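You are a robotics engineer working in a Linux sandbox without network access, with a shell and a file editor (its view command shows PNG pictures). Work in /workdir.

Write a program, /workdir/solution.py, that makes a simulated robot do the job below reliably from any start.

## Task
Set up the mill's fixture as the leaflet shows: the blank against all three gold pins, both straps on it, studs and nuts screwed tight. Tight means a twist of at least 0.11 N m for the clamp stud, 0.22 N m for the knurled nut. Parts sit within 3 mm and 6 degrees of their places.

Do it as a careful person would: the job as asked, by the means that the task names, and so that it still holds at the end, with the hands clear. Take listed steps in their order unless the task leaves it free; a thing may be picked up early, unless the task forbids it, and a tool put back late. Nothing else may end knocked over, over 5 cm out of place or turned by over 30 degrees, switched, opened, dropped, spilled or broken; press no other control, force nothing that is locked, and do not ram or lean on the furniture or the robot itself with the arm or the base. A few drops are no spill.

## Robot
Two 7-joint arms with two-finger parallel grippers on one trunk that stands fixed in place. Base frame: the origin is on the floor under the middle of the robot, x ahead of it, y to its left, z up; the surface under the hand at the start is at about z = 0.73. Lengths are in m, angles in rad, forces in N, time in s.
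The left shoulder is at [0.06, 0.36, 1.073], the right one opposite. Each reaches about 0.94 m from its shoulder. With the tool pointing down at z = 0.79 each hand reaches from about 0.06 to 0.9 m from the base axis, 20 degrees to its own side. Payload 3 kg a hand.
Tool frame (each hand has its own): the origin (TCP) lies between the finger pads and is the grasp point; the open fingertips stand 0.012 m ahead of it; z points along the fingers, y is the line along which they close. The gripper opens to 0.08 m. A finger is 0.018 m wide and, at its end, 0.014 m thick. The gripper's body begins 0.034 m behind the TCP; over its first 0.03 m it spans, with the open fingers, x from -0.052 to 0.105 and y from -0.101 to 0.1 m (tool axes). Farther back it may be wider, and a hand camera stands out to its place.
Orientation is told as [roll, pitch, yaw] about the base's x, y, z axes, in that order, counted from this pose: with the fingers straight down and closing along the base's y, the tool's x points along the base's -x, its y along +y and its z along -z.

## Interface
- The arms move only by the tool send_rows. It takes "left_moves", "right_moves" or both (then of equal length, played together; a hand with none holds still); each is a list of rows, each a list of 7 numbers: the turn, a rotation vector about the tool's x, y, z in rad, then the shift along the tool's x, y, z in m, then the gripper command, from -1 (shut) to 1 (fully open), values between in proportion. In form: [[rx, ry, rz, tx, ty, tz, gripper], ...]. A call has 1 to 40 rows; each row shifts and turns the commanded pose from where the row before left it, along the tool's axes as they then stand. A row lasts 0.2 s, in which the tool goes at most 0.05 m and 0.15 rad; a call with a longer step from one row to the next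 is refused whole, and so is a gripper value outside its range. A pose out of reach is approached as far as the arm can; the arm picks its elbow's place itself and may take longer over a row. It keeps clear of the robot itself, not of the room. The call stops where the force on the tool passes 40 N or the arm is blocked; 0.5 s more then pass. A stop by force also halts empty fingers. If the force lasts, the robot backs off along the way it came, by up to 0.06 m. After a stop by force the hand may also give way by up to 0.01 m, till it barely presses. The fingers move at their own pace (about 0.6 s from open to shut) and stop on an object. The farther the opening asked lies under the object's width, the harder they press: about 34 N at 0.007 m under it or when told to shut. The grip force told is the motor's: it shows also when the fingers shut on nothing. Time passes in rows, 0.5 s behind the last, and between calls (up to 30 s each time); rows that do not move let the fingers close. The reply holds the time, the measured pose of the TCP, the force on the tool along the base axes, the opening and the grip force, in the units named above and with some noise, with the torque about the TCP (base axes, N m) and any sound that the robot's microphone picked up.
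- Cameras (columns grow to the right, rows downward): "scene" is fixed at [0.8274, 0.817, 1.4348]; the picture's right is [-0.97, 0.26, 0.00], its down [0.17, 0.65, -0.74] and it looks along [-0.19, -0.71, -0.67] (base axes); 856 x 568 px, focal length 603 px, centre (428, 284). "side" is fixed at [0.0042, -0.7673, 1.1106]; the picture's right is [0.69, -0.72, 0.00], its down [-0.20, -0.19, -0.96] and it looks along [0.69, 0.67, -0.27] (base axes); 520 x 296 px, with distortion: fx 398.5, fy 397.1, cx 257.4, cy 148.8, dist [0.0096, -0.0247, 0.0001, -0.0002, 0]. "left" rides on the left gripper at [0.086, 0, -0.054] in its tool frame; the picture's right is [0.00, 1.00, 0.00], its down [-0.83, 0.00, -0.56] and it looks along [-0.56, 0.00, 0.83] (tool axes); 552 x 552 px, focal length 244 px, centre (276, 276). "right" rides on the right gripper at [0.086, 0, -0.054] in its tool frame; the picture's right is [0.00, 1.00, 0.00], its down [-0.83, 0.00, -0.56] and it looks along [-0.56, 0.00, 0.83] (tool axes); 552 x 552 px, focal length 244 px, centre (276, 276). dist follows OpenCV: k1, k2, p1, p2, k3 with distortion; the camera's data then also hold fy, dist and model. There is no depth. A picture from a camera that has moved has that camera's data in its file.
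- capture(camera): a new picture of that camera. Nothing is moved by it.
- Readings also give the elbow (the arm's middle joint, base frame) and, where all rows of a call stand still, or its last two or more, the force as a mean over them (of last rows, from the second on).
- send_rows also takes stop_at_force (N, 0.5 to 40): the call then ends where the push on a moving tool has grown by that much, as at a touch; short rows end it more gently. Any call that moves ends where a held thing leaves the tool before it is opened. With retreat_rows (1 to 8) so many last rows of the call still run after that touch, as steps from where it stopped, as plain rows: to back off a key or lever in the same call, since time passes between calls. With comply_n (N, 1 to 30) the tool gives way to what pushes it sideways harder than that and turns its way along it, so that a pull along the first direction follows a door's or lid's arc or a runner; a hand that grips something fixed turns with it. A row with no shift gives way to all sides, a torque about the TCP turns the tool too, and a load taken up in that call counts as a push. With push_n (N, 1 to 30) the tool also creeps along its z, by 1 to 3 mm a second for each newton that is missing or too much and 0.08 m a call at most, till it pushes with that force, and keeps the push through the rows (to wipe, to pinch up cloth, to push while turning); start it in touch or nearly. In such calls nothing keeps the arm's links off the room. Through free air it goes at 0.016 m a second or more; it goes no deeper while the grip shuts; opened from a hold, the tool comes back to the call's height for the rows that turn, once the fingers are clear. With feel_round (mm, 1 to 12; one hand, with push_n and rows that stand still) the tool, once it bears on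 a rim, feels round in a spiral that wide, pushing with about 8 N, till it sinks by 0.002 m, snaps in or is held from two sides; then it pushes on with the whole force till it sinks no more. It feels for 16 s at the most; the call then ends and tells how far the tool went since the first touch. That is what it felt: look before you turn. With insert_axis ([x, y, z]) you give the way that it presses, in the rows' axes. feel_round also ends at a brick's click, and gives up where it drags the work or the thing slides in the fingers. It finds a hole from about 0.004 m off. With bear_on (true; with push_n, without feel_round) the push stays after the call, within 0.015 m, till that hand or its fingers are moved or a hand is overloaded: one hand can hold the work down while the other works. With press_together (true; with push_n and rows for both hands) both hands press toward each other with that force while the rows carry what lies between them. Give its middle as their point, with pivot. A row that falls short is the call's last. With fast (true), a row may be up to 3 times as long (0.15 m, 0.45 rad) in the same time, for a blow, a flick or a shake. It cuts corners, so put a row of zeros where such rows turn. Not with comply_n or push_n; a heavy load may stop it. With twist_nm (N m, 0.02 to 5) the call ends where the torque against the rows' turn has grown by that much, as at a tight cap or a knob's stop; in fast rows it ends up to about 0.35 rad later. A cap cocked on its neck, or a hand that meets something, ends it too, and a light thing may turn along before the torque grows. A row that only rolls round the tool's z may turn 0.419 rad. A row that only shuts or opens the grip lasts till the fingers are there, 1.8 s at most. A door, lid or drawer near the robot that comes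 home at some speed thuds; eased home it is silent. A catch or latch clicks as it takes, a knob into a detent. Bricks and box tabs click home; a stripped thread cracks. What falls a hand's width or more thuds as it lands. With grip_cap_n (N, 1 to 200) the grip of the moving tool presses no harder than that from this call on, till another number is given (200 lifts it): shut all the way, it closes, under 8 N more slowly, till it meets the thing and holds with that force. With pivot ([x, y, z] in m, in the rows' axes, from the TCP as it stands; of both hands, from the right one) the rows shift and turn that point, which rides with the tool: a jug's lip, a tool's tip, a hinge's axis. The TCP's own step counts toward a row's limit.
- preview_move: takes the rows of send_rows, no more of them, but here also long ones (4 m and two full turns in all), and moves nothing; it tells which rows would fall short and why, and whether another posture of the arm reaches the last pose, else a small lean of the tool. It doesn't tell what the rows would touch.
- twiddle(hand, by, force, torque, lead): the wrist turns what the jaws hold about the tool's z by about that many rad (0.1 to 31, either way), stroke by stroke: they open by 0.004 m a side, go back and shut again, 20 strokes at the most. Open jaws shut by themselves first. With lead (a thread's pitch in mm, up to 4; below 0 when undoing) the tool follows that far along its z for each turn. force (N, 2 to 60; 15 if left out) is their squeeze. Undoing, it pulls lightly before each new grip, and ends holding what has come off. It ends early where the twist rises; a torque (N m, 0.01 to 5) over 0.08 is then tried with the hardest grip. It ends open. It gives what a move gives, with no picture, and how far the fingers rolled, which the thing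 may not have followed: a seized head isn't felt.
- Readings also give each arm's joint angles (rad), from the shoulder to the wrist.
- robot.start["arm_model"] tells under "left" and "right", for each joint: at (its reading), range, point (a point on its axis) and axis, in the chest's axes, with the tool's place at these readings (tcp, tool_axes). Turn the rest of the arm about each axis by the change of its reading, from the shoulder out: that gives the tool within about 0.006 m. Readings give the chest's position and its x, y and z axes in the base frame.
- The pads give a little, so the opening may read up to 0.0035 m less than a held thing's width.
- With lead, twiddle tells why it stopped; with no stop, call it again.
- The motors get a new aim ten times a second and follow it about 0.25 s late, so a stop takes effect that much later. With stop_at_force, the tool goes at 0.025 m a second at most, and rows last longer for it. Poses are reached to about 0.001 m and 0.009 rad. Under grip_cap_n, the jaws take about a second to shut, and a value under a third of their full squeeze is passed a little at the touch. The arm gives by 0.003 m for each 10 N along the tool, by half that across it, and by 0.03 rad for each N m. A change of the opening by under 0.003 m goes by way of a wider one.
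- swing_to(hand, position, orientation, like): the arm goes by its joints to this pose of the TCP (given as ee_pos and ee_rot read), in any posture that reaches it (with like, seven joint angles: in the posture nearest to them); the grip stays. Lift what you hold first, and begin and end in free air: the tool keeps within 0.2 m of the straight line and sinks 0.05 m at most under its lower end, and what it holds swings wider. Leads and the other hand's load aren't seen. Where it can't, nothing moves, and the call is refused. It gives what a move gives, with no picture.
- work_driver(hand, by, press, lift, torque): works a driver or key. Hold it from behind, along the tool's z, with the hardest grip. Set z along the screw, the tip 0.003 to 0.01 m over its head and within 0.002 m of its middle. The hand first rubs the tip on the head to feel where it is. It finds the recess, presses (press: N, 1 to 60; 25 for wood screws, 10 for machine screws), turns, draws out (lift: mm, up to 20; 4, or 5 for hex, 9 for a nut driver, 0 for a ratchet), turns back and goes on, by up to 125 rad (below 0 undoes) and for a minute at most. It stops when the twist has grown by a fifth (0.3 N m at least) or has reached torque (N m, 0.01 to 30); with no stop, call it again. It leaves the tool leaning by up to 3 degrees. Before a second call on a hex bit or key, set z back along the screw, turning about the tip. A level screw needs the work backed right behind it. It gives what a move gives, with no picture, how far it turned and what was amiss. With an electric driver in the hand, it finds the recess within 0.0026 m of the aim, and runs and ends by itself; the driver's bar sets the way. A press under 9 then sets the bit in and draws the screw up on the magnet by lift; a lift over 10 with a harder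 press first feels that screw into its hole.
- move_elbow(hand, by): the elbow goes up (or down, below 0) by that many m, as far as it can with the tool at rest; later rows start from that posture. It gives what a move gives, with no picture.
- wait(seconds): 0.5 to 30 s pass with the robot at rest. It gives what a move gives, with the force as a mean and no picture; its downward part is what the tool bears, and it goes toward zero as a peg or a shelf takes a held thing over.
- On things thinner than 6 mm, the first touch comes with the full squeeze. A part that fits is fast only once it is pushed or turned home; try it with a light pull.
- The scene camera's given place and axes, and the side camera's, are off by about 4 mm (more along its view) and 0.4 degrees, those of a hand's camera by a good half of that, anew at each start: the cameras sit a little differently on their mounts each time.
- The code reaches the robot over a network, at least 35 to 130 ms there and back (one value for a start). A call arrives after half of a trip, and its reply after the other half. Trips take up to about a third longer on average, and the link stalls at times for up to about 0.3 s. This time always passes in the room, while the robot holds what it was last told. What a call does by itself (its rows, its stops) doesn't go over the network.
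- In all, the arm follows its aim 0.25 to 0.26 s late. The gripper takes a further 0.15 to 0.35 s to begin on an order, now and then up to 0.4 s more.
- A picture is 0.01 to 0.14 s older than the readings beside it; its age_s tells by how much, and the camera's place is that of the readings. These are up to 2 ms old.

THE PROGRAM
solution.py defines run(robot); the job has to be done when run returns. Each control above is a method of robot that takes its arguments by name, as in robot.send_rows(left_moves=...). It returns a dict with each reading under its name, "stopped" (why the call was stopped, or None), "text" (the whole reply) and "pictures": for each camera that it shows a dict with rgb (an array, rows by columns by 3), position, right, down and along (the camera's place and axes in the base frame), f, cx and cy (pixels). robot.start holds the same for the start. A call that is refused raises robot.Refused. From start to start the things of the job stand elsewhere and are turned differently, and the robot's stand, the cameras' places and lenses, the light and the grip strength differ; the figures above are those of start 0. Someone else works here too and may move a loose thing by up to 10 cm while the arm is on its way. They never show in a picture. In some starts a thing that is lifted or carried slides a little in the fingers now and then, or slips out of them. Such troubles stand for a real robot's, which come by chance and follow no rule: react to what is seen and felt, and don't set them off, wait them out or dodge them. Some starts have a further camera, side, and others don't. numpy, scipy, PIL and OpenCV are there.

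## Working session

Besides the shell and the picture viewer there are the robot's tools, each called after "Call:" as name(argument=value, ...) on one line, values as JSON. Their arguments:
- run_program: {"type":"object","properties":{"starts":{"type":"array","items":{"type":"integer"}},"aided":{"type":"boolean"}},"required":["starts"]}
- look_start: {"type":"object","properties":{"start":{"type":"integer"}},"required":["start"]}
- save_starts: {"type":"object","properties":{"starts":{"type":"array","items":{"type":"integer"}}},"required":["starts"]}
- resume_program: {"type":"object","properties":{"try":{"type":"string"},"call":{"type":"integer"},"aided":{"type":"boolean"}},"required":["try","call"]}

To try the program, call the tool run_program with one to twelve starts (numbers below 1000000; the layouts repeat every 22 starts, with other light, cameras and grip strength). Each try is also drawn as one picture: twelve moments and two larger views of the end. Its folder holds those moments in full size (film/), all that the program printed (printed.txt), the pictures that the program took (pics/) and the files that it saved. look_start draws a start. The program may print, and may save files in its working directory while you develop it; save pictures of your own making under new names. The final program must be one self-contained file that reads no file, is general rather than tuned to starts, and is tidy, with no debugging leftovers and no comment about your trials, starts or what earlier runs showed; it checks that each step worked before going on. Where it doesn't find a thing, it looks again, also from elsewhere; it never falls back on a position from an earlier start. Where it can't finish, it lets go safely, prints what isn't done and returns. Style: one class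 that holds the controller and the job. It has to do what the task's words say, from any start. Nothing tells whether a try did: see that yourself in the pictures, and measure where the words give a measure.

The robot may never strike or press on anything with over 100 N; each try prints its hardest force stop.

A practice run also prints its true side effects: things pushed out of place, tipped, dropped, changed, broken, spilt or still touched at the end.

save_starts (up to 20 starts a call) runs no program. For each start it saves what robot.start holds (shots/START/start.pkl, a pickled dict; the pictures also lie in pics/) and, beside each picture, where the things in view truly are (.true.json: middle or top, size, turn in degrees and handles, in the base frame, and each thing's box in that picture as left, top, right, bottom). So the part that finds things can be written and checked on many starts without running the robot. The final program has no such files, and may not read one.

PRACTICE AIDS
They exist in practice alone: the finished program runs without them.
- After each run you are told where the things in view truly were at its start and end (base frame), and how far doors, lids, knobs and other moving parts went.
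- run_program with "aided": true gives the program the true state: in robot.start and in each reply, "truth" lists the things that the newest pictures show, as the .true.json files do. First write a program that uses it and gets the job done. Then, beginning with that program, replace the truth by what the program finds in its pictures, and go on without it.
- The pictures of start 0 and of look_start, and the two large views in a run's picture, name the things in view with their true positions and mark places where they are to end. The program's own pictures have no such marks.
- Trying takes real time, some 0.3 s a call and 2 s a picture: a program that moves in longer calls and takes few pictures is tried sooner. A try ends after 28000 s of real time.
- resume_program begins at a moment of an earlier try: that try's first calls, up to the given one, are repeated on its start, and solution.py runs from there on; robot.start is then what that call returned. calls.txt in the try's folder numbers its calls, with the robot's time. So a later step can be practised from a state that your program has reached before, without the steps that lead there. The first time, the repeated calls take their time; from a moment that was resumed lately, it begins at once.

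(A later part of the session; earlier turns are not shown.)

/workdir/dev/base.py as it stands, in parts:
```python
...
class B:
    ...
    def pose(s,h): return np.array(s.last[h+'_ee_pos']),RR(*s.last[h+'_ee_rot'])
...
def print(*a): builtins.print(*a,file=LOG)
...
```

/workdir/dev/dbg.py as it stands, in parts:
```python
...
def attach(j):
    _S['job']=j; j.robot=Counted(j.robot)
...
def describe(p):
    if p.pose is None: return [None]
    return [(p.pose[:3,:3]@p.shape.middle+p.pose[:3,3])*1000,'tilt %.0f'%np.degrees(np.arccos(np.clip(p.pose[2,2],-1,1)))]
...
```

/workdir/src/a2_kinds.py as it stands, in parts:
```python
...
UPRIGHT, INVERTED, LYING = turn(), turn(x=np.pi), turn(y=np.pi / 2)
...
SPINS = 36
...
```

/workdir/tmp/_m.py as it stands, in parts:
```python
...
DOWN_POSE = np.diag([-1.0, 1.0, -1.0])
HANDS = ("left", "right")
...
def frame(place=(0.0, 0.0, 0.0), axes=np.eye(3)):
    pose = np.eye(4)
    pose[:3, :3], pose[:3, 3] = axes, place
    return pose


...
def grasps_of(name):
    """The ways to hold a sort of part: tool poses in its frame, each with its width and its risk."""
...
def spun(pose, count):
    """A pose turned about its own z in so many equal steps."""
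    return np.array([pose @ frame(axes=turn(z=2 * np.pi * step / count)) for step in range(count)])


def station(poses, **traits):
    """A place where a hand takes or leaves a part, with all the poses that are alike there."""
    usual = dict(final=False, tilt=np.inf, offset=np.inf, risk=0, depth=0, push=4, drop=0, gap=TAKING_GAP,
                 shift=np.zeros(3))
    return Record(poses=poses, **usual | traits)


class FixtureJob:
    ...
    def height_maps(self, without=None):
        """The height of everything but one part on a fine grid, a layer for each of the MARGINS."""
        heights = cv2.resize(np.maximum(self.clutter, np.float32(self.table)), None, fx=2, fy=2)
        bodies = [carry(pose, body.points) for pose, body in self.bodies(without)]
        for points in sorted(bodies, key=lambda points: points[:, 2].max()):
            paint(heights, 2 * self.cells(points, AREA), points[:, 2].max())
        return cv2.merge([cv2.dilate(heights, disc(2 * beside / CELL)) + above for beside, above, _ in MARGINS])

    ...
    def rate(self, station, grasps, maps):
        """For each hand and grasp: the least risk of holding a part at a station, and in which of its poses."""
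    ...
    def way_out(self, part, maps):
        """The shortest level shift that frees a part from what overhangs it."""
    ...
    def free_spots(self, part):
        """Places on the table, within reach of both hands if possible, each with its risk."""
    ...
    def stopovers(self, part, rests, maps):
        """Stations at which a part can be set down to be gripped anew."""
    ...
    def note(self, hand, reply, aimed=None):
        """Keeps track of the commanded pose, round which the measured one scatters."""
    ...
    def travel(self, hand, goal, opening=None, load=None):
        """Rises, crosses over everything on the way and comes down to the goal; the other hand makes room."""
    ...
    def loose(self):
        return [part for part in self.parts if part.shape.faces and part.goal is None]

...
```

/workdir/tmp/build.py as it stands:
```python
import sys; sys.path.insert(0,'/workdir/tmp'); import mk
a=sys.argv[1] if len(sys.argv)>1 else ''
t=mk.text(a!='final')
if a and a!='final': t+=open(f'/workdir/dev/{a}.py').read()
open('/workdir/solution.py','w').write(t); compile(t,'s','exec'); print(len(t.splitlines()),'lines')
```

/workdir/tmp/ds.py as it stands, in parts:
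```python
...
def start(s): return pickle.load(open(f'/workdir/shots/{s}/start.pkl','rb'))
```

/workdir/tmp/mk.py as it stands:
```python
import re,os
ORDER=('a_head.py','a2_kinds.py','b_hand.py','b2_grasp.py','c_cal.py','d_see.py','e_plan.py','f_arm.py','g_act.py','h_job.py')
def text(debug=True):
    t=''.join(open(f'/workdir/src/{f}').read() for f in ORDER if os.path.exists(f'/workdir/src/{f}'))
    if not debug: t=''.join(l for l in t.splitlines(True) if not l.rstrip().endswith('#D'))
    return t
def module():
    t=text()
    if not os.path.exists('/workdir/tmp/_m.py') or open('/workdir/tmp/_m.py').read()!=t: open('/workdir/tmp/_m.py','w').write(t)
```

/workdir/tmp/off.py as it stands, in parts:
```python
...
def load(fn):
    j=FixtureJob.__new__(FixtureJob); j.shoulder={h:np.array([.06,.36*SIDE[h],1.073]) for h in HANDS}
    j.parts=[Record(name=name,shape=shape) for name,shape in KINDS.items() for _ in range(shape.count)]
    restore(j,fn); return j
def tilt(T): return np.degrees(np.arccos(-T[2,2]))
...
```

```bash
cd /workdir && grep -E "^ 31[5-9] " runs/019_start0/log.txt | cut -c1-520; echo; grep -E "^ 5(09|1[0-9]) " runs/019_start18/log.txt | cut -c1-330; ls runs/019_start0/film | head -20; ls runs/019_start0/*_cp.z | tail -5
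```

```text
 315  657.7   785   35   travel left [ 400.    500.   1050.23] level 0.864 18 err [0.3  1.7  0.37] [-0.4  0.  -0.5] [-0.97 -0.62  0.55  2.64  0.35  1.08 -0.69]
 316  664.7   789   35   travel right [ 869.42 -132.41  812.7 ] level 0.839 30 err [ 1.68 -0.79 -1.5 ] [-0.02 -0.03 -0.3 ] [ 0.55  1.25 -0.42  0.94 -0.07  0.69 -2.08]
 317  664.7   790   35 hover block score 0.76 moved [ 0.02  0.54 -0.  ] 0.58
 319  665.6   792   35    .. send_rows {'stop_at_force': 4} | the right forearm leant on something, up to 46 N hardest press of base, trunk or arm so far: 46 N stops so far: 1 stopped in row 3 (right hand): the arm was blocked (forearm on something outside); the commanded pose is now the measured one
 319  668.4   792   35 down [-4.25  2.37 30.8 ] [-0.2, -0.3, -0.7]

 509 1040.2  1321   44   travel right [ 400.   -500.   1051.05] level 0.979 21 err [218.6  547.8  -78.45] [ -0.5   -0.45 223.9 ] [ 2.86 -1.28 -1.61  1.49 -1.28  1.55 -1.03]
 510 1045.0  1325   44   travel left [619.8  179.4  947.68] level 0.911 16 err [-2.2   1.9  -0.28] [-1.47 -1.3   0.81] [-0.15  0.28  0.47  2.08 -0.16  0.8   1.4 ]
 512 1045.0  1327   44    .. send_rows {} | stops so far: 3, the hardest at 40 N stopped in row 7 (right hand): the force on the tool passed its limit at 40 N (the readings are from after the stop) (hand on the other arm); the commanded pose is now the measured one
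 512 1047.1  1327   44   travel left [622.81 170.44 947.68] level 0.879 15 err [ 6.59 22.36 -0.88] [-6.75  6.49 97.54] [-0.23  0.32  0.52  2.03 -0.09  0.83  0.98]
 514 1052.4  1332   44   travel left [614.99 165.14 947.68] level 0.895 23 err [-1.79 -0.24 -0.78] [ 3.18 -0.41 -2.09] [-0.45  0.39  0.83  2.04 -0.41  0.88 -1.02]
 515 1052.4  1334   45 placed strap 3 edges [0.41] off [ 0.71  0.81 -0.  ] -0.05
 515 1052.4  1335   45 placed strap 3 edges [0.5] off [-0.18  0.58 -0.  ] -0.48
 515 1052.4  1335   45 MOVE nut right final risk 0.04 grasp 0.04 34 [ 0.  0. 18.] tilts [0. 0.] from [615.69 172.81 858.45] to [615.42 172.93 852.05] shift [0. 0. 0.]
 516 1057.8  1339   45   travel left [ 400.    500.   1051.05] level 0.911 18 err [1.8  0.5  1.65] [ 0.5 -0.3 -1.4] [-0.91 -0.61  0.49  2.64  0.31  1.07 -0.66]
 517 1059.4  1340   45   travel right [615.69 172.81 931.45] level 0.867 10 err [   4.81 -115.91   35.75] [ 3.55 -2.89 55.29] [ 2.86 -1.29 -1.62  1.5  -1.29  1.5  -0.91]
 518 1064.2  1344   45   travel right [ 400.   -500.   1051.05] level 0.969 21 err [ 12.6  -11.3    0.55] [-0.19 -0.5   2.1 ] [ 1.   -1.34 -1.08  2.51 -1.04  1.66  0.43]
 519 1068.0  1347   45   travel left [622.51 182.86 967.57] level 0.911 15 err [-0.41 -1.46  1.53] [ 0.53 -0.12 -0.59] [-1.8  -0.51  2.02  2.    0.55  0.98  0.91]
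00_0s.png
01_24s.png
02_51s.png
03_85s.png
04_143s.png
05_186s.png
06_235s.png
07_299s.png
08_381s.png
09_510s.png
10_638s.png
11_787s.png
runs/019_start0/0314_cp.z
runs/019_start0/0327_cp.z
runs/019_start0/0339_cp.z
runs/019_start0/0351_cp.z
runs/019_start0/0365_cp.z
```

View /workdir/runs/019_start0/film.png

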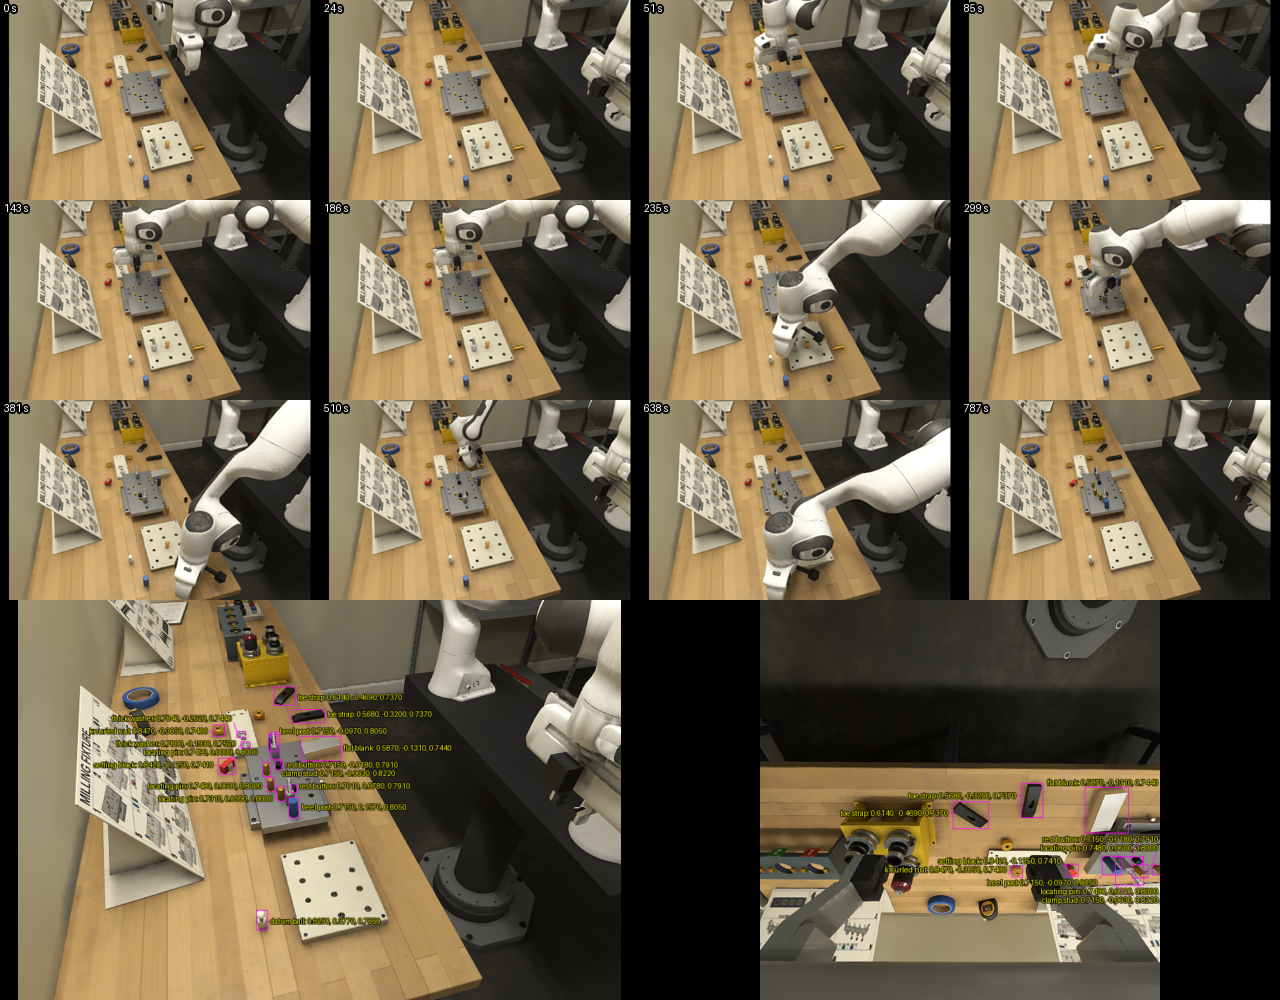

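```bash
cd /workdir && cat > tmp/t18.py <<'E'
import re,sys,numpy as np,pickle,glob
import matplotlib
E
cat > tmp/t18.py <<'E'
import re,sys,numpy as np,pickle,glob,cv2
st=pickle.load(open(glob.glob('/workdir/shots/*/start.pkl')[0],'rb'))
def fk(h,q):
    m=st['arm_model'][h]; T=np.eye(4); pts=[]
    for a,p,ax,qq in zip(m['at'],m['point'],m['axis'],q):
        p=np.array(p); pts.append(T[:3,:3]@p+T[:3,3]); R=cv2.Rodrigues(np.array(ax,float)*(qq-a))[0]; S=np.eye(4); S[:3,:3]=R; S[:3,3]=p-R@p; T=T@S
    return np.array(pts)+st['chest position'],T
def swivel(h,q):
    P,_=fk(h,q); s,e,w=P[1],P[3],P[5]; d=(w-s)/np.linalg.norm(w-s); o=(e-s)-d*((e-s)@d); up=np.array([0,0,1])-d*d[2]
    return np.arctan2(np.cross(up,o)@d,up@o)
if __name__=='__main__':
  print(st['arm_model']['left']['range'],st['arm_model']['right']['range'])
  for r in sys.argv[1:]:
    for h in('left','right'):
        rows=[]
        for l in open(f'/workdir/runs/{r}/log.txt'):
            if 'travel '+h in l:
                v=re.findall(r'\[([^\]]*)\]',l); q=np.array(v[-1].split(),float); rows.append((int(l.split()[0]),q[0],q[1],swivel(h,q),float(v[0].split()[0])==400))
        a=np.array(rows); print(r,h,'q1 range %.1f %.1f'%(a[:,1].min(),a[:,1].max()),'swivel %.2f %.2f'%(a[:,3].min(),a[:,3].max()),'parks q1',a[a[:,4]>0,1].round(1).tolist()[:14])
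        if r.endswith('18') and h=='right': print(' '.join('%d:%.1f/%.1f/%.1f'%tuple(x[:4]) for x in a[-32:]))
E
python tmp/t18.py 019_start0 019_start1 019_start2 019_start3 019_start9 019_start18
```

```text
[[-2.86234, 2.86234], [-1.72788, 1.72788], [-2.86234, 2.86234], [0.10472, 3.03687], [-2.86234, 2.86234], [-0.57596, 3.12414], [-3.64774, 2.07694]] [[-2.86234, 2.86234], [-1.72788, 1.72788], [-2.86234, 2.86234], [0.10472, 3.03687], [-2.86234, 2.86234], [-0.57596, 3.12414], [-3.64774, 2.07694]]
019_start0 left q1 range -1.0 0.7 swivel -0.74 0.37 parks q1 [-0.0, -0.2, -1.0, -0.9, -1.0]
019_start0 right q1 range -0.2 1.5 swivel -0.76 0.76 parks q1 [-0.1, 0.2, 0.3, 0.6, 0.4, 0.4]
019_start1 left q1 range -0.6 0.8 swivel -0.57 0.15 parks q1 [-0.0, -0.6]
019_start1 right q1 range -0.2 1.0 swivel -0.24 0.40 parks q1 [-0.2, 0.1, 0.2]
019_start2 left q1 range -0.7 0.6 swivel -0.35 0.22 parks q1 [-0.1, -0.4, -0.6]
019_start2 right q1 range -0.2 0.8 swivel -0.06 0.39 parks q1 [-0.1, 0.2, -0.2]
019_start3 left q1 range -0.9 0.6 swivel -0.52 0.30 parks q1 [-0.1, -0.6, -0.9]
019_start3 right q1 range -0.1 1.1 swivel -0.59 0.89 parks q1 [-0.1, 0.3, 0.7]
019_start9 left q1 range -0.4 0.7 swivel -0.31 0.14 parks q1 [-0.1, -0.0, -0.4, -0.3]
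019_start9 right q1 range -0.1 1.1 swivel -0.30 0.49 parks q1 [-0.0, 0.3, 0.3, 0.0, 0.1]
019_start18 left q1 range -2.7 0.6 swivel -0.92 0.66 parks q1 [-0.1, -0.0, -0.2, -0.2, -0.5, -1.1, -0.9, -2.4, -2.5]
019_start18 right q1 range -0.2 2.9 swivel -0.41 1.55 parks q1 [-0.1, 0.2, 0.1, 0.1, 0.6, 0.6, 2.9, 1.0, 1.0, 1.0]
420:0.6/0.9/0.3 428:1.0/1.0/-0.3 429:1.0/0.9/-0.3 432:0.6/-0.8/0.7 446:2.7/-1.1/0.8 452:2.7/-1.2/1.1 503:2.9/-1.4/1.5 505:2.9/-1.4/1.5 507:2.9/-1.4/1.5 509:2.9/-1.3/1.3 517:2.9/-1.3/1.3 518:1.0/-1.3/1.4 544:2.2/-0.8/0.9 546:1.7/-0.9/0.9 548:1.4/-1.0/1.0 550:2.1/-1.1/1.0 552:2.3/-1.0/1.0 554:2.8/-1.1/1.0 556:1.1/-1.3/1.4 558:1.1/-1.1/1.2 560:1.0/-0.9/1.0 562:2.5/-1.0/1.1 564:1.9/-1.1/1.2 566:1.5/-1.2/1.2 568:2.0/-1.3/1.3 570:2.3/-1.2/1.3 572:2.8/-1.3/1.3 574:1.0/-1.4/1.5 588:1.3/-1.4/1.6 590:1.2/-1.3/1.4 592:1.1/-1.2/1.2 594:1.0/-1.4/1.5
```

```bash
cd /workdir/tmp && export OMP_NUM_THREADS=1 OPENBLAS_NUM_THREADS=1 && ls ../runs/019_start3/*_cp.z | head -12 | tr '\n' ' '; cat > t19.py <<'E'
from off import *
j=load('/workdir/runs/019_start3/0249_cp.z')
p=[p for p in j.loose() if p.name=='button'][0]
print(describe(p),p.pose)
maps=j.height_maps(p); gs=grasps_of('button'); print(len(gs),sorted({round(np.degrees(g.tilt)) for g in gs}))
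src=station(spun(p.pose,SPINS),shift=j.way_out(p,maps)); print(src.shift)
r,t=j.rate(src,gs,maps)
for h in (0,1):
  for k in np.flatnonzero(r[h]<np.inf): print(HANDS[h],'%.2f'%r[h,k],'g %.2f'%gs[k].risk,np.degrees(gs[k].tilt),gs[k].pose[:3,3]*1000,gs[k].pose[:3,2],'tilt %.0f'%tilt(src.poses[t[h,k]]@gs[k].pose))
for rests in ([UPRIGHT],[LYING]):
  sts=j.stopovers(p,rests,maps); R=np.array([j.rate(s,gs,maps)[0] for s in sts]); print(len(sts),[ (h,np.degrees(gs[k].tilt).round(),R[:,h,k].min().round(1)) for h in (0,1) for k in range(len(gs)) if R[:,h,k].min()<np.inf and (r[:,k].min()<np.inf or rests[0] is LYING)])
print(j.free_spots(p))
E
python t19.py
```

```text
../runs/019_start3/0051_cp.z ../runs/019_start3/0103_cp.z ../runs/019_start3/0165_cp.z ../runs/019_start3/0185_cp.z ../runs/019_start3/0200_cp.z ../runs/019_start3/0221_cp.z ../runs/019_start3/0235_cp.z ../runs/019_start3/0249_cp.z ../runs/019_start3/0263_cp.z ../runs/019_start3/0277_cp.z ../runs/019_start3/0291_cp.z ../runs/019_start3/0305_cp.z [array([759.81, 395.49, 739.52]), 'tilt 90'] [[-0.03  1.    0.01  0.76]
 [-0.    0.01 -1.    0.41]
 [-1.   -0.03 -0.    0.74]
 [ 0.    0.    0.    1.  ]]
521 [0, 10, 20, 30, 38, 45, 52, 60, 90, 128, 142, 180]
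[0. 0. 0.]
left 1.57 g 2.02 59.99999999999999 [-11.06   0.    22.5 ] [ 0.87  0.   -0.5 ] tilt 30
left 1.61 g 1.58 90.0 [ 5.   0.  20.5] [-1.  0. -0.] tilt 2
left 0.31 g 1.62 90.0 [ 9.   0.  20.5] [-1.  0. -0.] tilt 2
left 0.21 g 1.30 90.0 [10.5  0.  20.5] [-1.  0. -0.] tilt 2
left 1.61 g 1.59 90.0 [ 5.  0. 22.] [-1.  0. -0.] tilt 2
left 0.31 g 1.63 90.0 [ 9.  0. 22.] [-1.  0. -0.] tilt 2
left 0.21 g 1.31 90.0 [10.5  0.  22. ] [-1.  0. -0.] tilt 2
left 1.61 g 1.59 90.0 [ 5.5  0.  20.5] [-1.  0. -0.] tilt 2
left 1.61 g 1.60 90.0 [ 5.5  0.  22. ] [-1.  0. -0.] tilt 2
left 1.50 g 1.58 90.0 [-5.   0.  20.5] [ 1.  0. -0.] tilt 2
left 0.20 g 1.62 90.0 [-9.   0.  20.5] [ 1.  0. -0.] tilt 2
left 0.10 g 1.30 90.0 [-10.5   0.   20.5] [ 1.  0. -0.] tilt 2
left 1.50 g 1.59 90.0 [-5.  0. 22.] [ 1.  0. -0.] tilt 2
left 0.20 g 1.63 90.0 [-9.  0. 22.] [ 1.  0. -0.] tilt 2
left 0.10 g 1.31 90.0 [-10.5   0.   22. ] [ 1.  0. -0.] tilt 2
left 1.50 g 1.59 90.0 [-5.5  0.  20.5] [ 1.  0. -0.] tilt 2
left 1.50 g 1.60 90.0 [-5.5  0.  22. ] [ 1.  0. -0.] tilt 2
left 1.63 g 1.58 128.0 [ 8.27  0.   12.54] [-0.79  0.    0.62] tilt 38
left 1.63 g 1.42 128.0 [ 8.27  0.   14.04] [-0.79  0.    0.62] tilt 38
left 1.63 g 1.64 128.0 [ 8.15  0.   16.54] [-0.79  0.    0.62] tilt 38
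left 0.33 g 2.02 128.0 [10.52  0.   14.69] [-0.79  0.    0.62] tilt 38
left 1.63 g 1.63 128.0 [ 8.15  0.   18.04] [-0.79  0.    0.62] tilt 38
left 0.33 g 2.01 128.0 [10.52  0.   16.19] [-0.79  0.    0.62] tilt 38
left 1.63 g 1.66 128.0 [ 8.15  0.   19.54] [-0.79  0.    0.62] tilt 38
left 0.33 g 2.00 128.0 [10.52  0.   17.69] [-0.79  0.    0.62] tilt 38
left 1.71 g 1.81 142.0 [ 9.31  0.   14.98] [-0.62  0.    0.79] tilt 52
left 1.71 g 1.89 142.0 [ 9.31  0.   16.48] [-0.62  0.    0.79] tilt 52
6 []
72 [(0, np.float64(38.0), np.float64(0.9)), (0, np.float64(38.0), np.float64(0.9)), (0, np.float64(45.0), np.float64(1.8)), (0, np.float64(45.0), np.float64(1.8)), (0, np.float64(45.0), np.float64(0.8)), (0, np.float64(45.0), np.float64(0.5)), (0, np.float64(45.0), np.float64(0.8)), (0, np.float64(45.0), np.float64(0.5)), (0, np.float64(52.0), np.float64(0.7)), (0, np.float64(52.0), np.float64(0.7)), (0, np.float64(52.0), np.float64(0.3)), (0, np.float64(52.0), np.float64(0.7)), (0, np.float64(60.0), np.float64(0.6)), (0, np.float64(60.0), np.float64(0.6)), (0, np.float64(60.0), np.float64(0.8)), (0, np.float64(60.0), np.float64(0.5)), (0, np.float64(60.0), np.float64(0.8)), (0, np.float64(60.0), np.float64(0.9)), (0, np.float64(60.0), np.float64(0.3)), (0, np.float64(60.0), np.float64(0.3)), (0, np.float64(60.0), np.float64(0.6)), (0, np.float64(60.0), np.float64(0.3)), (0, np.float64(60.0), np.float64(0.6)), (0, np.float64(60.0), np.float64(0.6)), (0, np.float64(90.0), np.float64(0.6)), (0, np.float64(90.0), np.float64(0.2)), (0, np.float64(90.0), np.float64(0.2)), (0, np.float64(90.0), np.float64(0.6)), (0, np.float64(90.0), np.float64(0.2)), (0, np.float64(90.0), np.float64(0.2)), (0, np.float64(90.0), np.float64(0.6)), (0, np.float64(90.0), np.float64(0.6)), (0, np.float64(90.0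), np.float64(0.6)), (0, np.float64(90.0), np.float64(0.2)), (0, np.float64(90.0), np.float64(0.2)), (0, np.float64(90.0), np.float64(0.6)), (0, np.float64(90.0), np.float64(0.2)), (0, np.float64(90.0), np.float64(0.2)), (0, np.float64(90.0), np.float64(0.6)), (0, np.float64(90.0), np.float64(0.6)), (0, np.float64(128.0), np.float64(0.6)), (0, np.float64(128.0), np.float64(0.6)), (0, np.float64(128.0), np.float64(0.6)), (0, np.float64(128.0), np.float64(0.3)), (0, np.float64(128.0), np.float64(0.6)), (0, np.float64(128.0), np.float64(0.3)), (0, np.float64(128.0), np.float64(0.6)), (0, np.float64(128.0), np.float64(0.3)), (0, np.float64(142.0), np.float64(0.9)), (0, np.float64(142.0), np.float64(0.9)), (1, np.float64(38.0), np.float64(0.8)), (1, np.float64(38.0), np.float64(0.8)), (1, np.float64(45.0), np.float64(1.7)), (1, np.float64(45.0), np.float64(1.7)), (1, np.float64(45.0), np.float64(0.7)), (1, np.float64(45.0), np.float64(0.4)), (1, np.float64(45.0), np.float64(0.7)), (1, np.float64(45.0), np.float64(0.4)), (1, np.float64(52.0), np.float64(0.6)), (1, np.float64(52.0), np.float64(0.6)), (1, np.float64(52.0), np.float64(0.3)), (1, np.float64(52.0), np.float64(0.6)), (1, np.float64(60.0), np.float64(0.5)), (1, np.float64(60.0), np.float64(0.5)), (1, np.float64(60.0), np.float64(0.7)), (1, np.float64(60.0), np.float64(0.5)), (1, np.float64(60.0), np.float64(0.7)), (1, np.float64(60.0), np.float64(0.7)), (1, np.float64(60.0), np.float64(0.3)), (1, np.float64(60.0), np.float64(0.3)), (1, np.float64(60.0), np.float64(0.6)), (1, np.float64(60.0), np.float64(0.3)), (1, np.float64(60.0), np.float64(0.6)), (1, np.float64(60.0), np.float64(0.6)), (1, np.float64(90.0), np.float64(0.5)), (1, np.float64(90.0), np.float64(0.1)), (1, np.float64(90.0), np.float64(0.1)), (1, np.float64(90.0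), np.float64(0.5)), (1, np.float64(90.0), np.float64(0.1)), (1, np.float64(90.0), np.float64(0.1)), (1, np.float64(90.0), np.float64(0.5)), (1, np.float64(90.0), np.float64(0.5)), (1, np.float64(90.0), np.float64(0.5)), (1, np.float64(90.0), np.float64(0.1)), (1, np.float64(90.0), np.float64(0.1)), (1, np.float64(90.0), np.float64(0.5)), (1, np.float64(90.0), np.float64(0.1)), (1, np.float64(90.0), np.float64(0.1)), (1, np.float64(90.0), np.float64(0.5)), (1, np.float64(90.0), np.float64(0.5)), (1, np.float64(128.0), np.float64(0.6)), (1, np.float64(128.0), np.float64(0.6)), (1, np.float64(128.0), np.float64(0.6)), (1, np.float64(128.0), np.float64(0.3)), (1, np.float64(128.0), np.float64(0.6)), (1, np.float64(128.0), np.float64(0.3)), (1, np.float64(128.0), np.float64(0.6)), (1, np.float64(128.0), np.float64(0.3)), (1, np.float64(142.0), np.float64(0.8)), (1, np.float64(142.0), np.float64(0.8))]
[(array([0.49, 0.05, 0.73]), np.float64(0.10000002384185791)), (array([0.49, 0.19, 0.73]), np.float64(0.12049609422683716)), (array([ 0.58, -0.19,  0.73]), np.float64(0.17890112626642873)), (array([ 0.48, -0.19,  0.73]), np.float64(0.2199999988079071)), (array([0.49, 0.27, 0.73]), np.float64(0.29026471911409213)), (array([0.53, 0.12, 0.73]), np.float64(0.3199999928474426))]
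```

```bash
cd /workdir && cat > dev/e6.py <<'E'


def run(robot):
    j = FixtureJob(robot); attach(j)
    def show(tag, h):
        s = j.state; q = np.array(s[h + "_joint angles"])
        print(tag, "t %.1f" % s["clock"], q.round(2), "tilt %.2f" % (np.sin(q[1]) * np.sin(q[2])), np.round(s[h + "_elbow"], 3), np.round(np.array(s[h + "_ee_pos"]) * 1000, 1), np.round(s[h + "_ee_rot"], 3), s["stopped"])
    h = "right"
    j.travel(h, frame((0.62, -0.1, 0.98), DOWN_POSE)); show("at", h)
    for by in (-0.06, 0.3, -0.15, 0.3, 0.3):
        j.note(h, robot.move_elbow(hand=h, by=by)); show("elbow %.2f" % by, h)
    print(j.state["text"][:400])
    j.note(h, robot.move_elbow(hand=h, by=-0.12)); show("elbow", h)
    for k in range(2):
        j.travel(h, frame((0.40, -0.5, 1.05), DOWN_POSE)); show("park", h)
        j.travel(h, frame((0.74, -0.25, 0.98), DOWN_POSE)); show("out", h)
    j.note(h, robot.move_elbow(hand=h, by=0.3)); show("elbow up", h)
    j.travel(h, frame((0.40, -0.5, 1.05), DOWN_POSE)); show("park", h)
    j.note(h, robot.move_elbow(hand=h, by=-0.1)); show("elbow", h)
    j.note(h, robot.swing_to(hand=h, position=[0.40, -0.5, 1.05], orientation=[0, 0, 0], like=[-0.4, -0.6, 0, 2.6, 0, 1.1, -0.4])); show("swing", h)
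    print(j.state["text"][:400])
    j.note(h, robot.swing_to(hand=h, position=[0.40, -0.5, 1.05], orientation=[0, 0, 0], like=[-0.4, -0.6, 0, 2.6, 0, 1.1, -0.4])); show("swing", h)
    j.travel(h, frame((0.74, -0.25, 0.98), DOWN_POSE)); show("out", h)
    j.travel(h, frame((0.62, 0.15, 0.98), DOWN_POSE)); show("out", h)
    j.note(h, robot.move_elbow(hand=h, by=0.3)); show("elbow up", h)
    j.note(h, robot.swing_to(hand=h, position=[0.40, -0.5, 1.05], orientation=[0, 0, 0], like=[-0.4, -0.6, 0, 2.6, 0, 1.1, -0.4])); show("swing", h)
    h = "left"; show("left", h)
    j.note(h, robot.swing_to(hand=h, position=[0.40, 0.5, 1.05], orientation=[0, 0, 0], like=[0.4, -0.6, 0, 2.6, 0, 1.1, 0.4])); show("swing", h)
    j.active = None
    j.travel(h, frame((0.62, -0.15, 0.98), DOWN_POSE)); show("out", h)
    j.note(h, robot.move_elbow(hand=h, by=0.3)); show("elbow up", h)
E
python tmp/build.py e6
```

```text
1629 lines
```

Call:
run_program(starts=[0])

```text
start 0: the program crashed; ended at 51 s after 20 calls; force stops 0; side effects: none; picture: runs/020_start0/film.png
truly, at the start (base frame, m): rest button middle [0.514, 0.111, 0.743], turned 119.0 degrees; locating pin middle [0.56, 0.381, 0.738], turned -90.0 degrees; rest button middle [0.641, 0.494, 0.743], turned 75.0 degrees; locating pin middle [0.68, 0.354, 0.76], turned -90.0 degrees; rest button middle [0.78, 0.306, 0.743], turned -44.0 degrees; locating pin middle [0.623, 0.168, 0.752], turned -102.0 degrees; datum ball middle [0.825, 0.377, 0.755], turned -145.0 degrees; setting block middle [0.866, -0.13, 0.746], turned -122.0 degrees; flat blank middle [0.587, -0.131, 0.744], turned -172.0 degrees; heel post middle [0.789, 0.474, 0.757], turned -24.0 degrees; toe strap middle [0.568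, -0.32, 0.737], turned -178.0 degrees; thick washer middle [0.78, -0.193, 0.752], turned -90.0 degrees; heel post middle [0.605, -0.049, 0.757], turned 176.0 degrees; toe strap middle [0.614, -0.469, 0.737], turned -129.0 degrees; thick washer middle [0.784, -0.262, 0.744], turned -90.0 degrees; clamp stud middle [0.732, 0.402, 0.782], turned -90.0 degrees
truly, at the end (base frame, m): rest button middle [0.514, 0.111, 0.743], turned 119.0 degrees; locating pin middle [0.56, 0.381, 0.738], turned -90.0 degrees; rest button middle [0.641, 0.494, 0.743], turned 75.0 degrees; locating pin middle [0.68, 0.354, 0.76], turned -90.0 degrees; rest button middle [0.78, 0.306, 0.743], turned -44.0 degrees; locating pin middle [0.623, 0.168, 0.752], turned -102.0 degrees; datum ball middle [0.825, 0.377, 0.755], turned -145.0 degrees; setting block middle [0.866, -0.13, 0.746], turned -122.0 degrees; flat blank middle [0.587, -0.131, 0.744], turned -172.0 degrees; heel post middle [0.789, 0.474, 0.757], turned -24.0 degrees; toe strap middle [0.568, -0.32, 0.737], turned -178.0 degrees; thick washer middle [0.78, -0.193, 0.752], turned -90.0 degrees; heel post middle [0.605, -0.049, 0.757], turned 176.0 degrees; toe strap middle [0.614, -0.469, 0.737], turned -129.0 degrees; thick washer middle [0.784, -0.262, 0.744], turned -90.0 degrees; clamp stud middle [0.732, 0.402, 0.782], turned -90.0 degrees
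[0. 0. 0.] None
park t 25.3 [-2.15  1.38  2.1   2.54 -1.03  1.69  0.48] tilt 0.85 [-0.04 -0.65  1.17] [ 398.8 -501.9 1055.6] [0. 0. 0.] None
out t 29.1 [-0.76  1.16  1.44  1.52 -1.15  1.47  0.72] tilt 0.91 [ 0.33 -0.5   1.19] [ 737.1 -248.1  975.9] [0. 0. 0.] None
elbow up t 31.2 [-0.16  0.55  0.39  1.59 -0.23  1.05  0.3 ] tilt 0.20 [ 0.29 -0.37  1.3 ] [ 737.5 -247.9  976. ] [0. 0. 0.] None
park t 35.0 [-0.49 -0.53  0.1   2.65  0.06  1.02 -0.44] tilt -0.05 [-0.01 -0.31  1.39] [ 402.8 -500.2 1050.5] [0. 0. 0.] None
elbow t 37.3 [ 0.74 -1.   -0.98  2.58 -0.8   1.35  0.28] tilt 0.70 [-0.07 -0.57  1.28] [ 403.3 -500.  1050.4] [0. 0. 0.] None
swing t 40.0 [-0.45 -0.54  0.06  2.66  0.04  1.02 -0.42] tilt -0.03 [-0.02 -0.31  1.39] [ 399.6 -499.4 1050. ] [-0.  0.  0.] None
clock: 40.0
left_ee_pos: [0.5706, 0.1755, 0.995]
left_ee_rot: [0.0, 0.0, 0.0]
left_ft_force: [-0.1, -0.1, 0.1]
left_wrist_torque: [-0.01, 0.0, 0.0]
left_width: 0.0802
left_finger_force: 0.1
left_joint angles: [0.223, 0.075, 0.124, 2.183, -0.012, 0.883, 0.356]
left_elbow: [0.1653, 0.3251, 1.3828]
right_ee_pos: [0.3996, -0.4994, 1.05]
right_ee_rot: [-0.001, 0.0, 0.0]
right_ft_force: [0.5, 0.4, -0.7]
swing t 40.8 [-0.45 -0.54  0.06  2.66  0.04  1.02 -0.42] tilt -0.03 [-0.02 -0.31  1.39] [ 399.6 -499.5 1050.3] [-0. -0.  0.] None
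out t 44.6 [-0.1   0.54  0.32  1.57 -0.18  1.06  0.26] tilt 0.16 [ 0.29 -0.36  1.31] [ 741.1 -249.4  980.7] [0. 0. 0.] None
out t 49.6 [-0.13  1.43  1.66  1.27 -1.43  1.67  1.12] tilt 0.99 [ 0.38 -0.32  1.13] [641.9  83.6 980.9] [0.04 0.01 0.04] None
elbow up t 50.5 [-0.13  1.43  1.67  1.27 -1.43  1.67  1.12] tilt 0.99 [ 0.38 -0.32  1.13] [641.9  83.1 980.8] [0.05 0.02 0.04] None
Traceback (most recent call last):
  File "solution.py", line 1624, in run
    j.note(h, robot.swing_to(hand=h, position=[0.40, -0.5, 1.05], orientation=[0, 0, 0], like=[-0.4, -0.6, 0, 2.6, 0, 1.1, -0.4])); show("swing", h)
              ~~~~~~~~~~~~~~^^^^^^^^^^^^^^^^^^^^^^^^^^^^^^^^^^^^^^^^^^^^^^^^^^^^^^^^^^^^^^^^^^^^^^^^^^^^^^^^^^^^^^^^^^^^^^^^^^^^^
Refused: it found no way there; nothing moved
```

```bash
cd /workdir && grep -E "^(at|elbow|park|out|swing)" runs/020_start0/printed.txt | head -12; grep -E "\.\." runs/020_start0/log.txt | cut -c1-400; grep travel runs/020_start0/log.txt | tail -2 | cut -c1-250; python - <<'E'
import pickle,glob
st=pickle.load(open(glob.glob('/workdir/shots/*/start.pkl')[0],'rb'))
print(st['arm_model']['right'])
E
```

```text
at t 2.6 [ 0.28  0.3   0.17  1.91 -0.06  0.93  0.47] tilt 0.05 [ 0.22 -0.3   1.35] [ 620.6 -100.5  981.2] [0. 0. 0.] None
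elbow -0.06 t 4.8 [-0.63  0.74  1.27  1.86 -0.78  1.16  0.92] tilt 0.65 [ 0.29 -0.43  1.29] [ 621.3 -100.9  981.1] [ 0. -0.  0.] None
elbow 0.30 t 6.4 [-0.12  0.36  0.6   1.91 -0.25  0.95  0.59] tilt 0.20 [ 0.24 -0.34  1.34] [ 620.3 -100.7  980.7] [0. 0. 0.] None
elbow -0.15 t 8.5 [-0.7   1.14  1.55  1.82 -1.16  1.45  1.09] tilt 0.91 [ 0.33 -0.49  1.2 ] [ 620.9 -100.8  981.1] [ 0. -0.  0.] None
elbow 0.30 t 10.8 [-0.06  0.35  0.54  1.9  -0.22  0.95  0.57] tilt 0.17 [ 0.24 -0.33  1.35] [ 620.4 -100.4  981. ] [0. 0. 0.] None
elbow 0.30 t 11.7 [-0.07  0.35  0.54  1.9  -0.22  0.95  0.57] tilt 0.17 [ 0.24 -0.33  1.35] [ 620.6 -100.8  980.9] [0. 0. 0.] None
elbow t 13.7 [-0.7   1.03  1.48  1.83 -1.06  1.36  1.05] tilt 0.85 [ 0.32 -0.47  1.23] [ 620.6 -100.8  980.8] [ 0. -0.  0.] None
park t 17.7 [-2.14  1.39  2.08  2.55 -1.04  1.69  0.49] tilt 0.86 [-0.04 -0.65  1.17] [ 400.8 -498.8 1051. ] [0. 0. 0.] None
out t 21.5 [-0.76  1.17  1.44  1.52 -1.16  1.48  0.71] tilt 0.91 [ 0.33 -0.5   1.19] [ 738.5 -250.6  975.9] [0. 0. 0.] None
park t 25.3 [-2.15  1.38  2.1   2.54 -1.03  1.69  0.48] tilt 0.85 [-0.04 -0.65  1.17] [ 398.8 -501.9 1055.6] [0. 0. 0.] None
out t 29.1 [-0.76  1.16  1.44  1.52 -1.15  1.47  0.72] tilt 0.91 [ 0.33 -0.5   1.19] [ 737.1 -248.1  975.9] [0. 0. 0.] None
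elbow up t 31.2 [-0.16  0.55  0.39  1.59 -0.23  1.05  0.3 ] tilt 0.20 [ 0.29 -0.37  1.3 ] [ 737.5 -247.9  976. ] [0. 0. 0.] None
   7   44.6    27    1   travel right [ 740. -250.  980.] level 0.827 16 err [1.1 0.6 0.7] [ 0.4  0.2 -0. ] [-0.1   0.54  0.32  1.57 -0.18  1.06  0.27]
   8   49.6    30    1   travel right [620. 150. 980.] level 0.827 16 err [ 21.9 -66.4   0.9] [4.47 1.58 3.67] [-0.13  1.43  1.67  1.27 -1.43  1.67  1.12]
{'at': [0.32882, 0.23003, 0.10402, 1.88914, -0.02775, 1.02364, 0.44471], 'range': [[-2.86234, 2.86234], [-1.72788, 1.72788], [-2.86234, 2.86234], [0.10472, 3.03687], [-2.86234, 2.86234], [-0.57596, 3.12414], [-3.64774, 2.07694]], 'point': [[0.06, -0.36, 0.0], [0.06, -0.36, 0.0], [0.1282, -0.3367, 0.3077], [0.201, -0.3028, 0.289], [0.5368, -0.1454, 0.1597], [0.5368, -0.1454, 0.1597], [0.6163, -0.1075, 0.0527]], 'axis': [[0.0, 0.0, 1.0], [-0.323, 0.9464, 0.0], [0.2158, 0.0736, 0.9737], [-0.417, 0.9086, 0.0237], [0.7711, 0.3674, -0.5201], [-0.4302, 0.9028, 0.0], [0.0001, 0.0, -1.0]], 'slides': [False, False, False, False, False, False, False], 'tcp': [0.6163, -0.1075, -0.0473], 'tool_axes': [[-1.0, 0.0001, -0.0001], [0.0001, 1.0, 0.0], [0.0001, 0.0, -1.0]]}
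```

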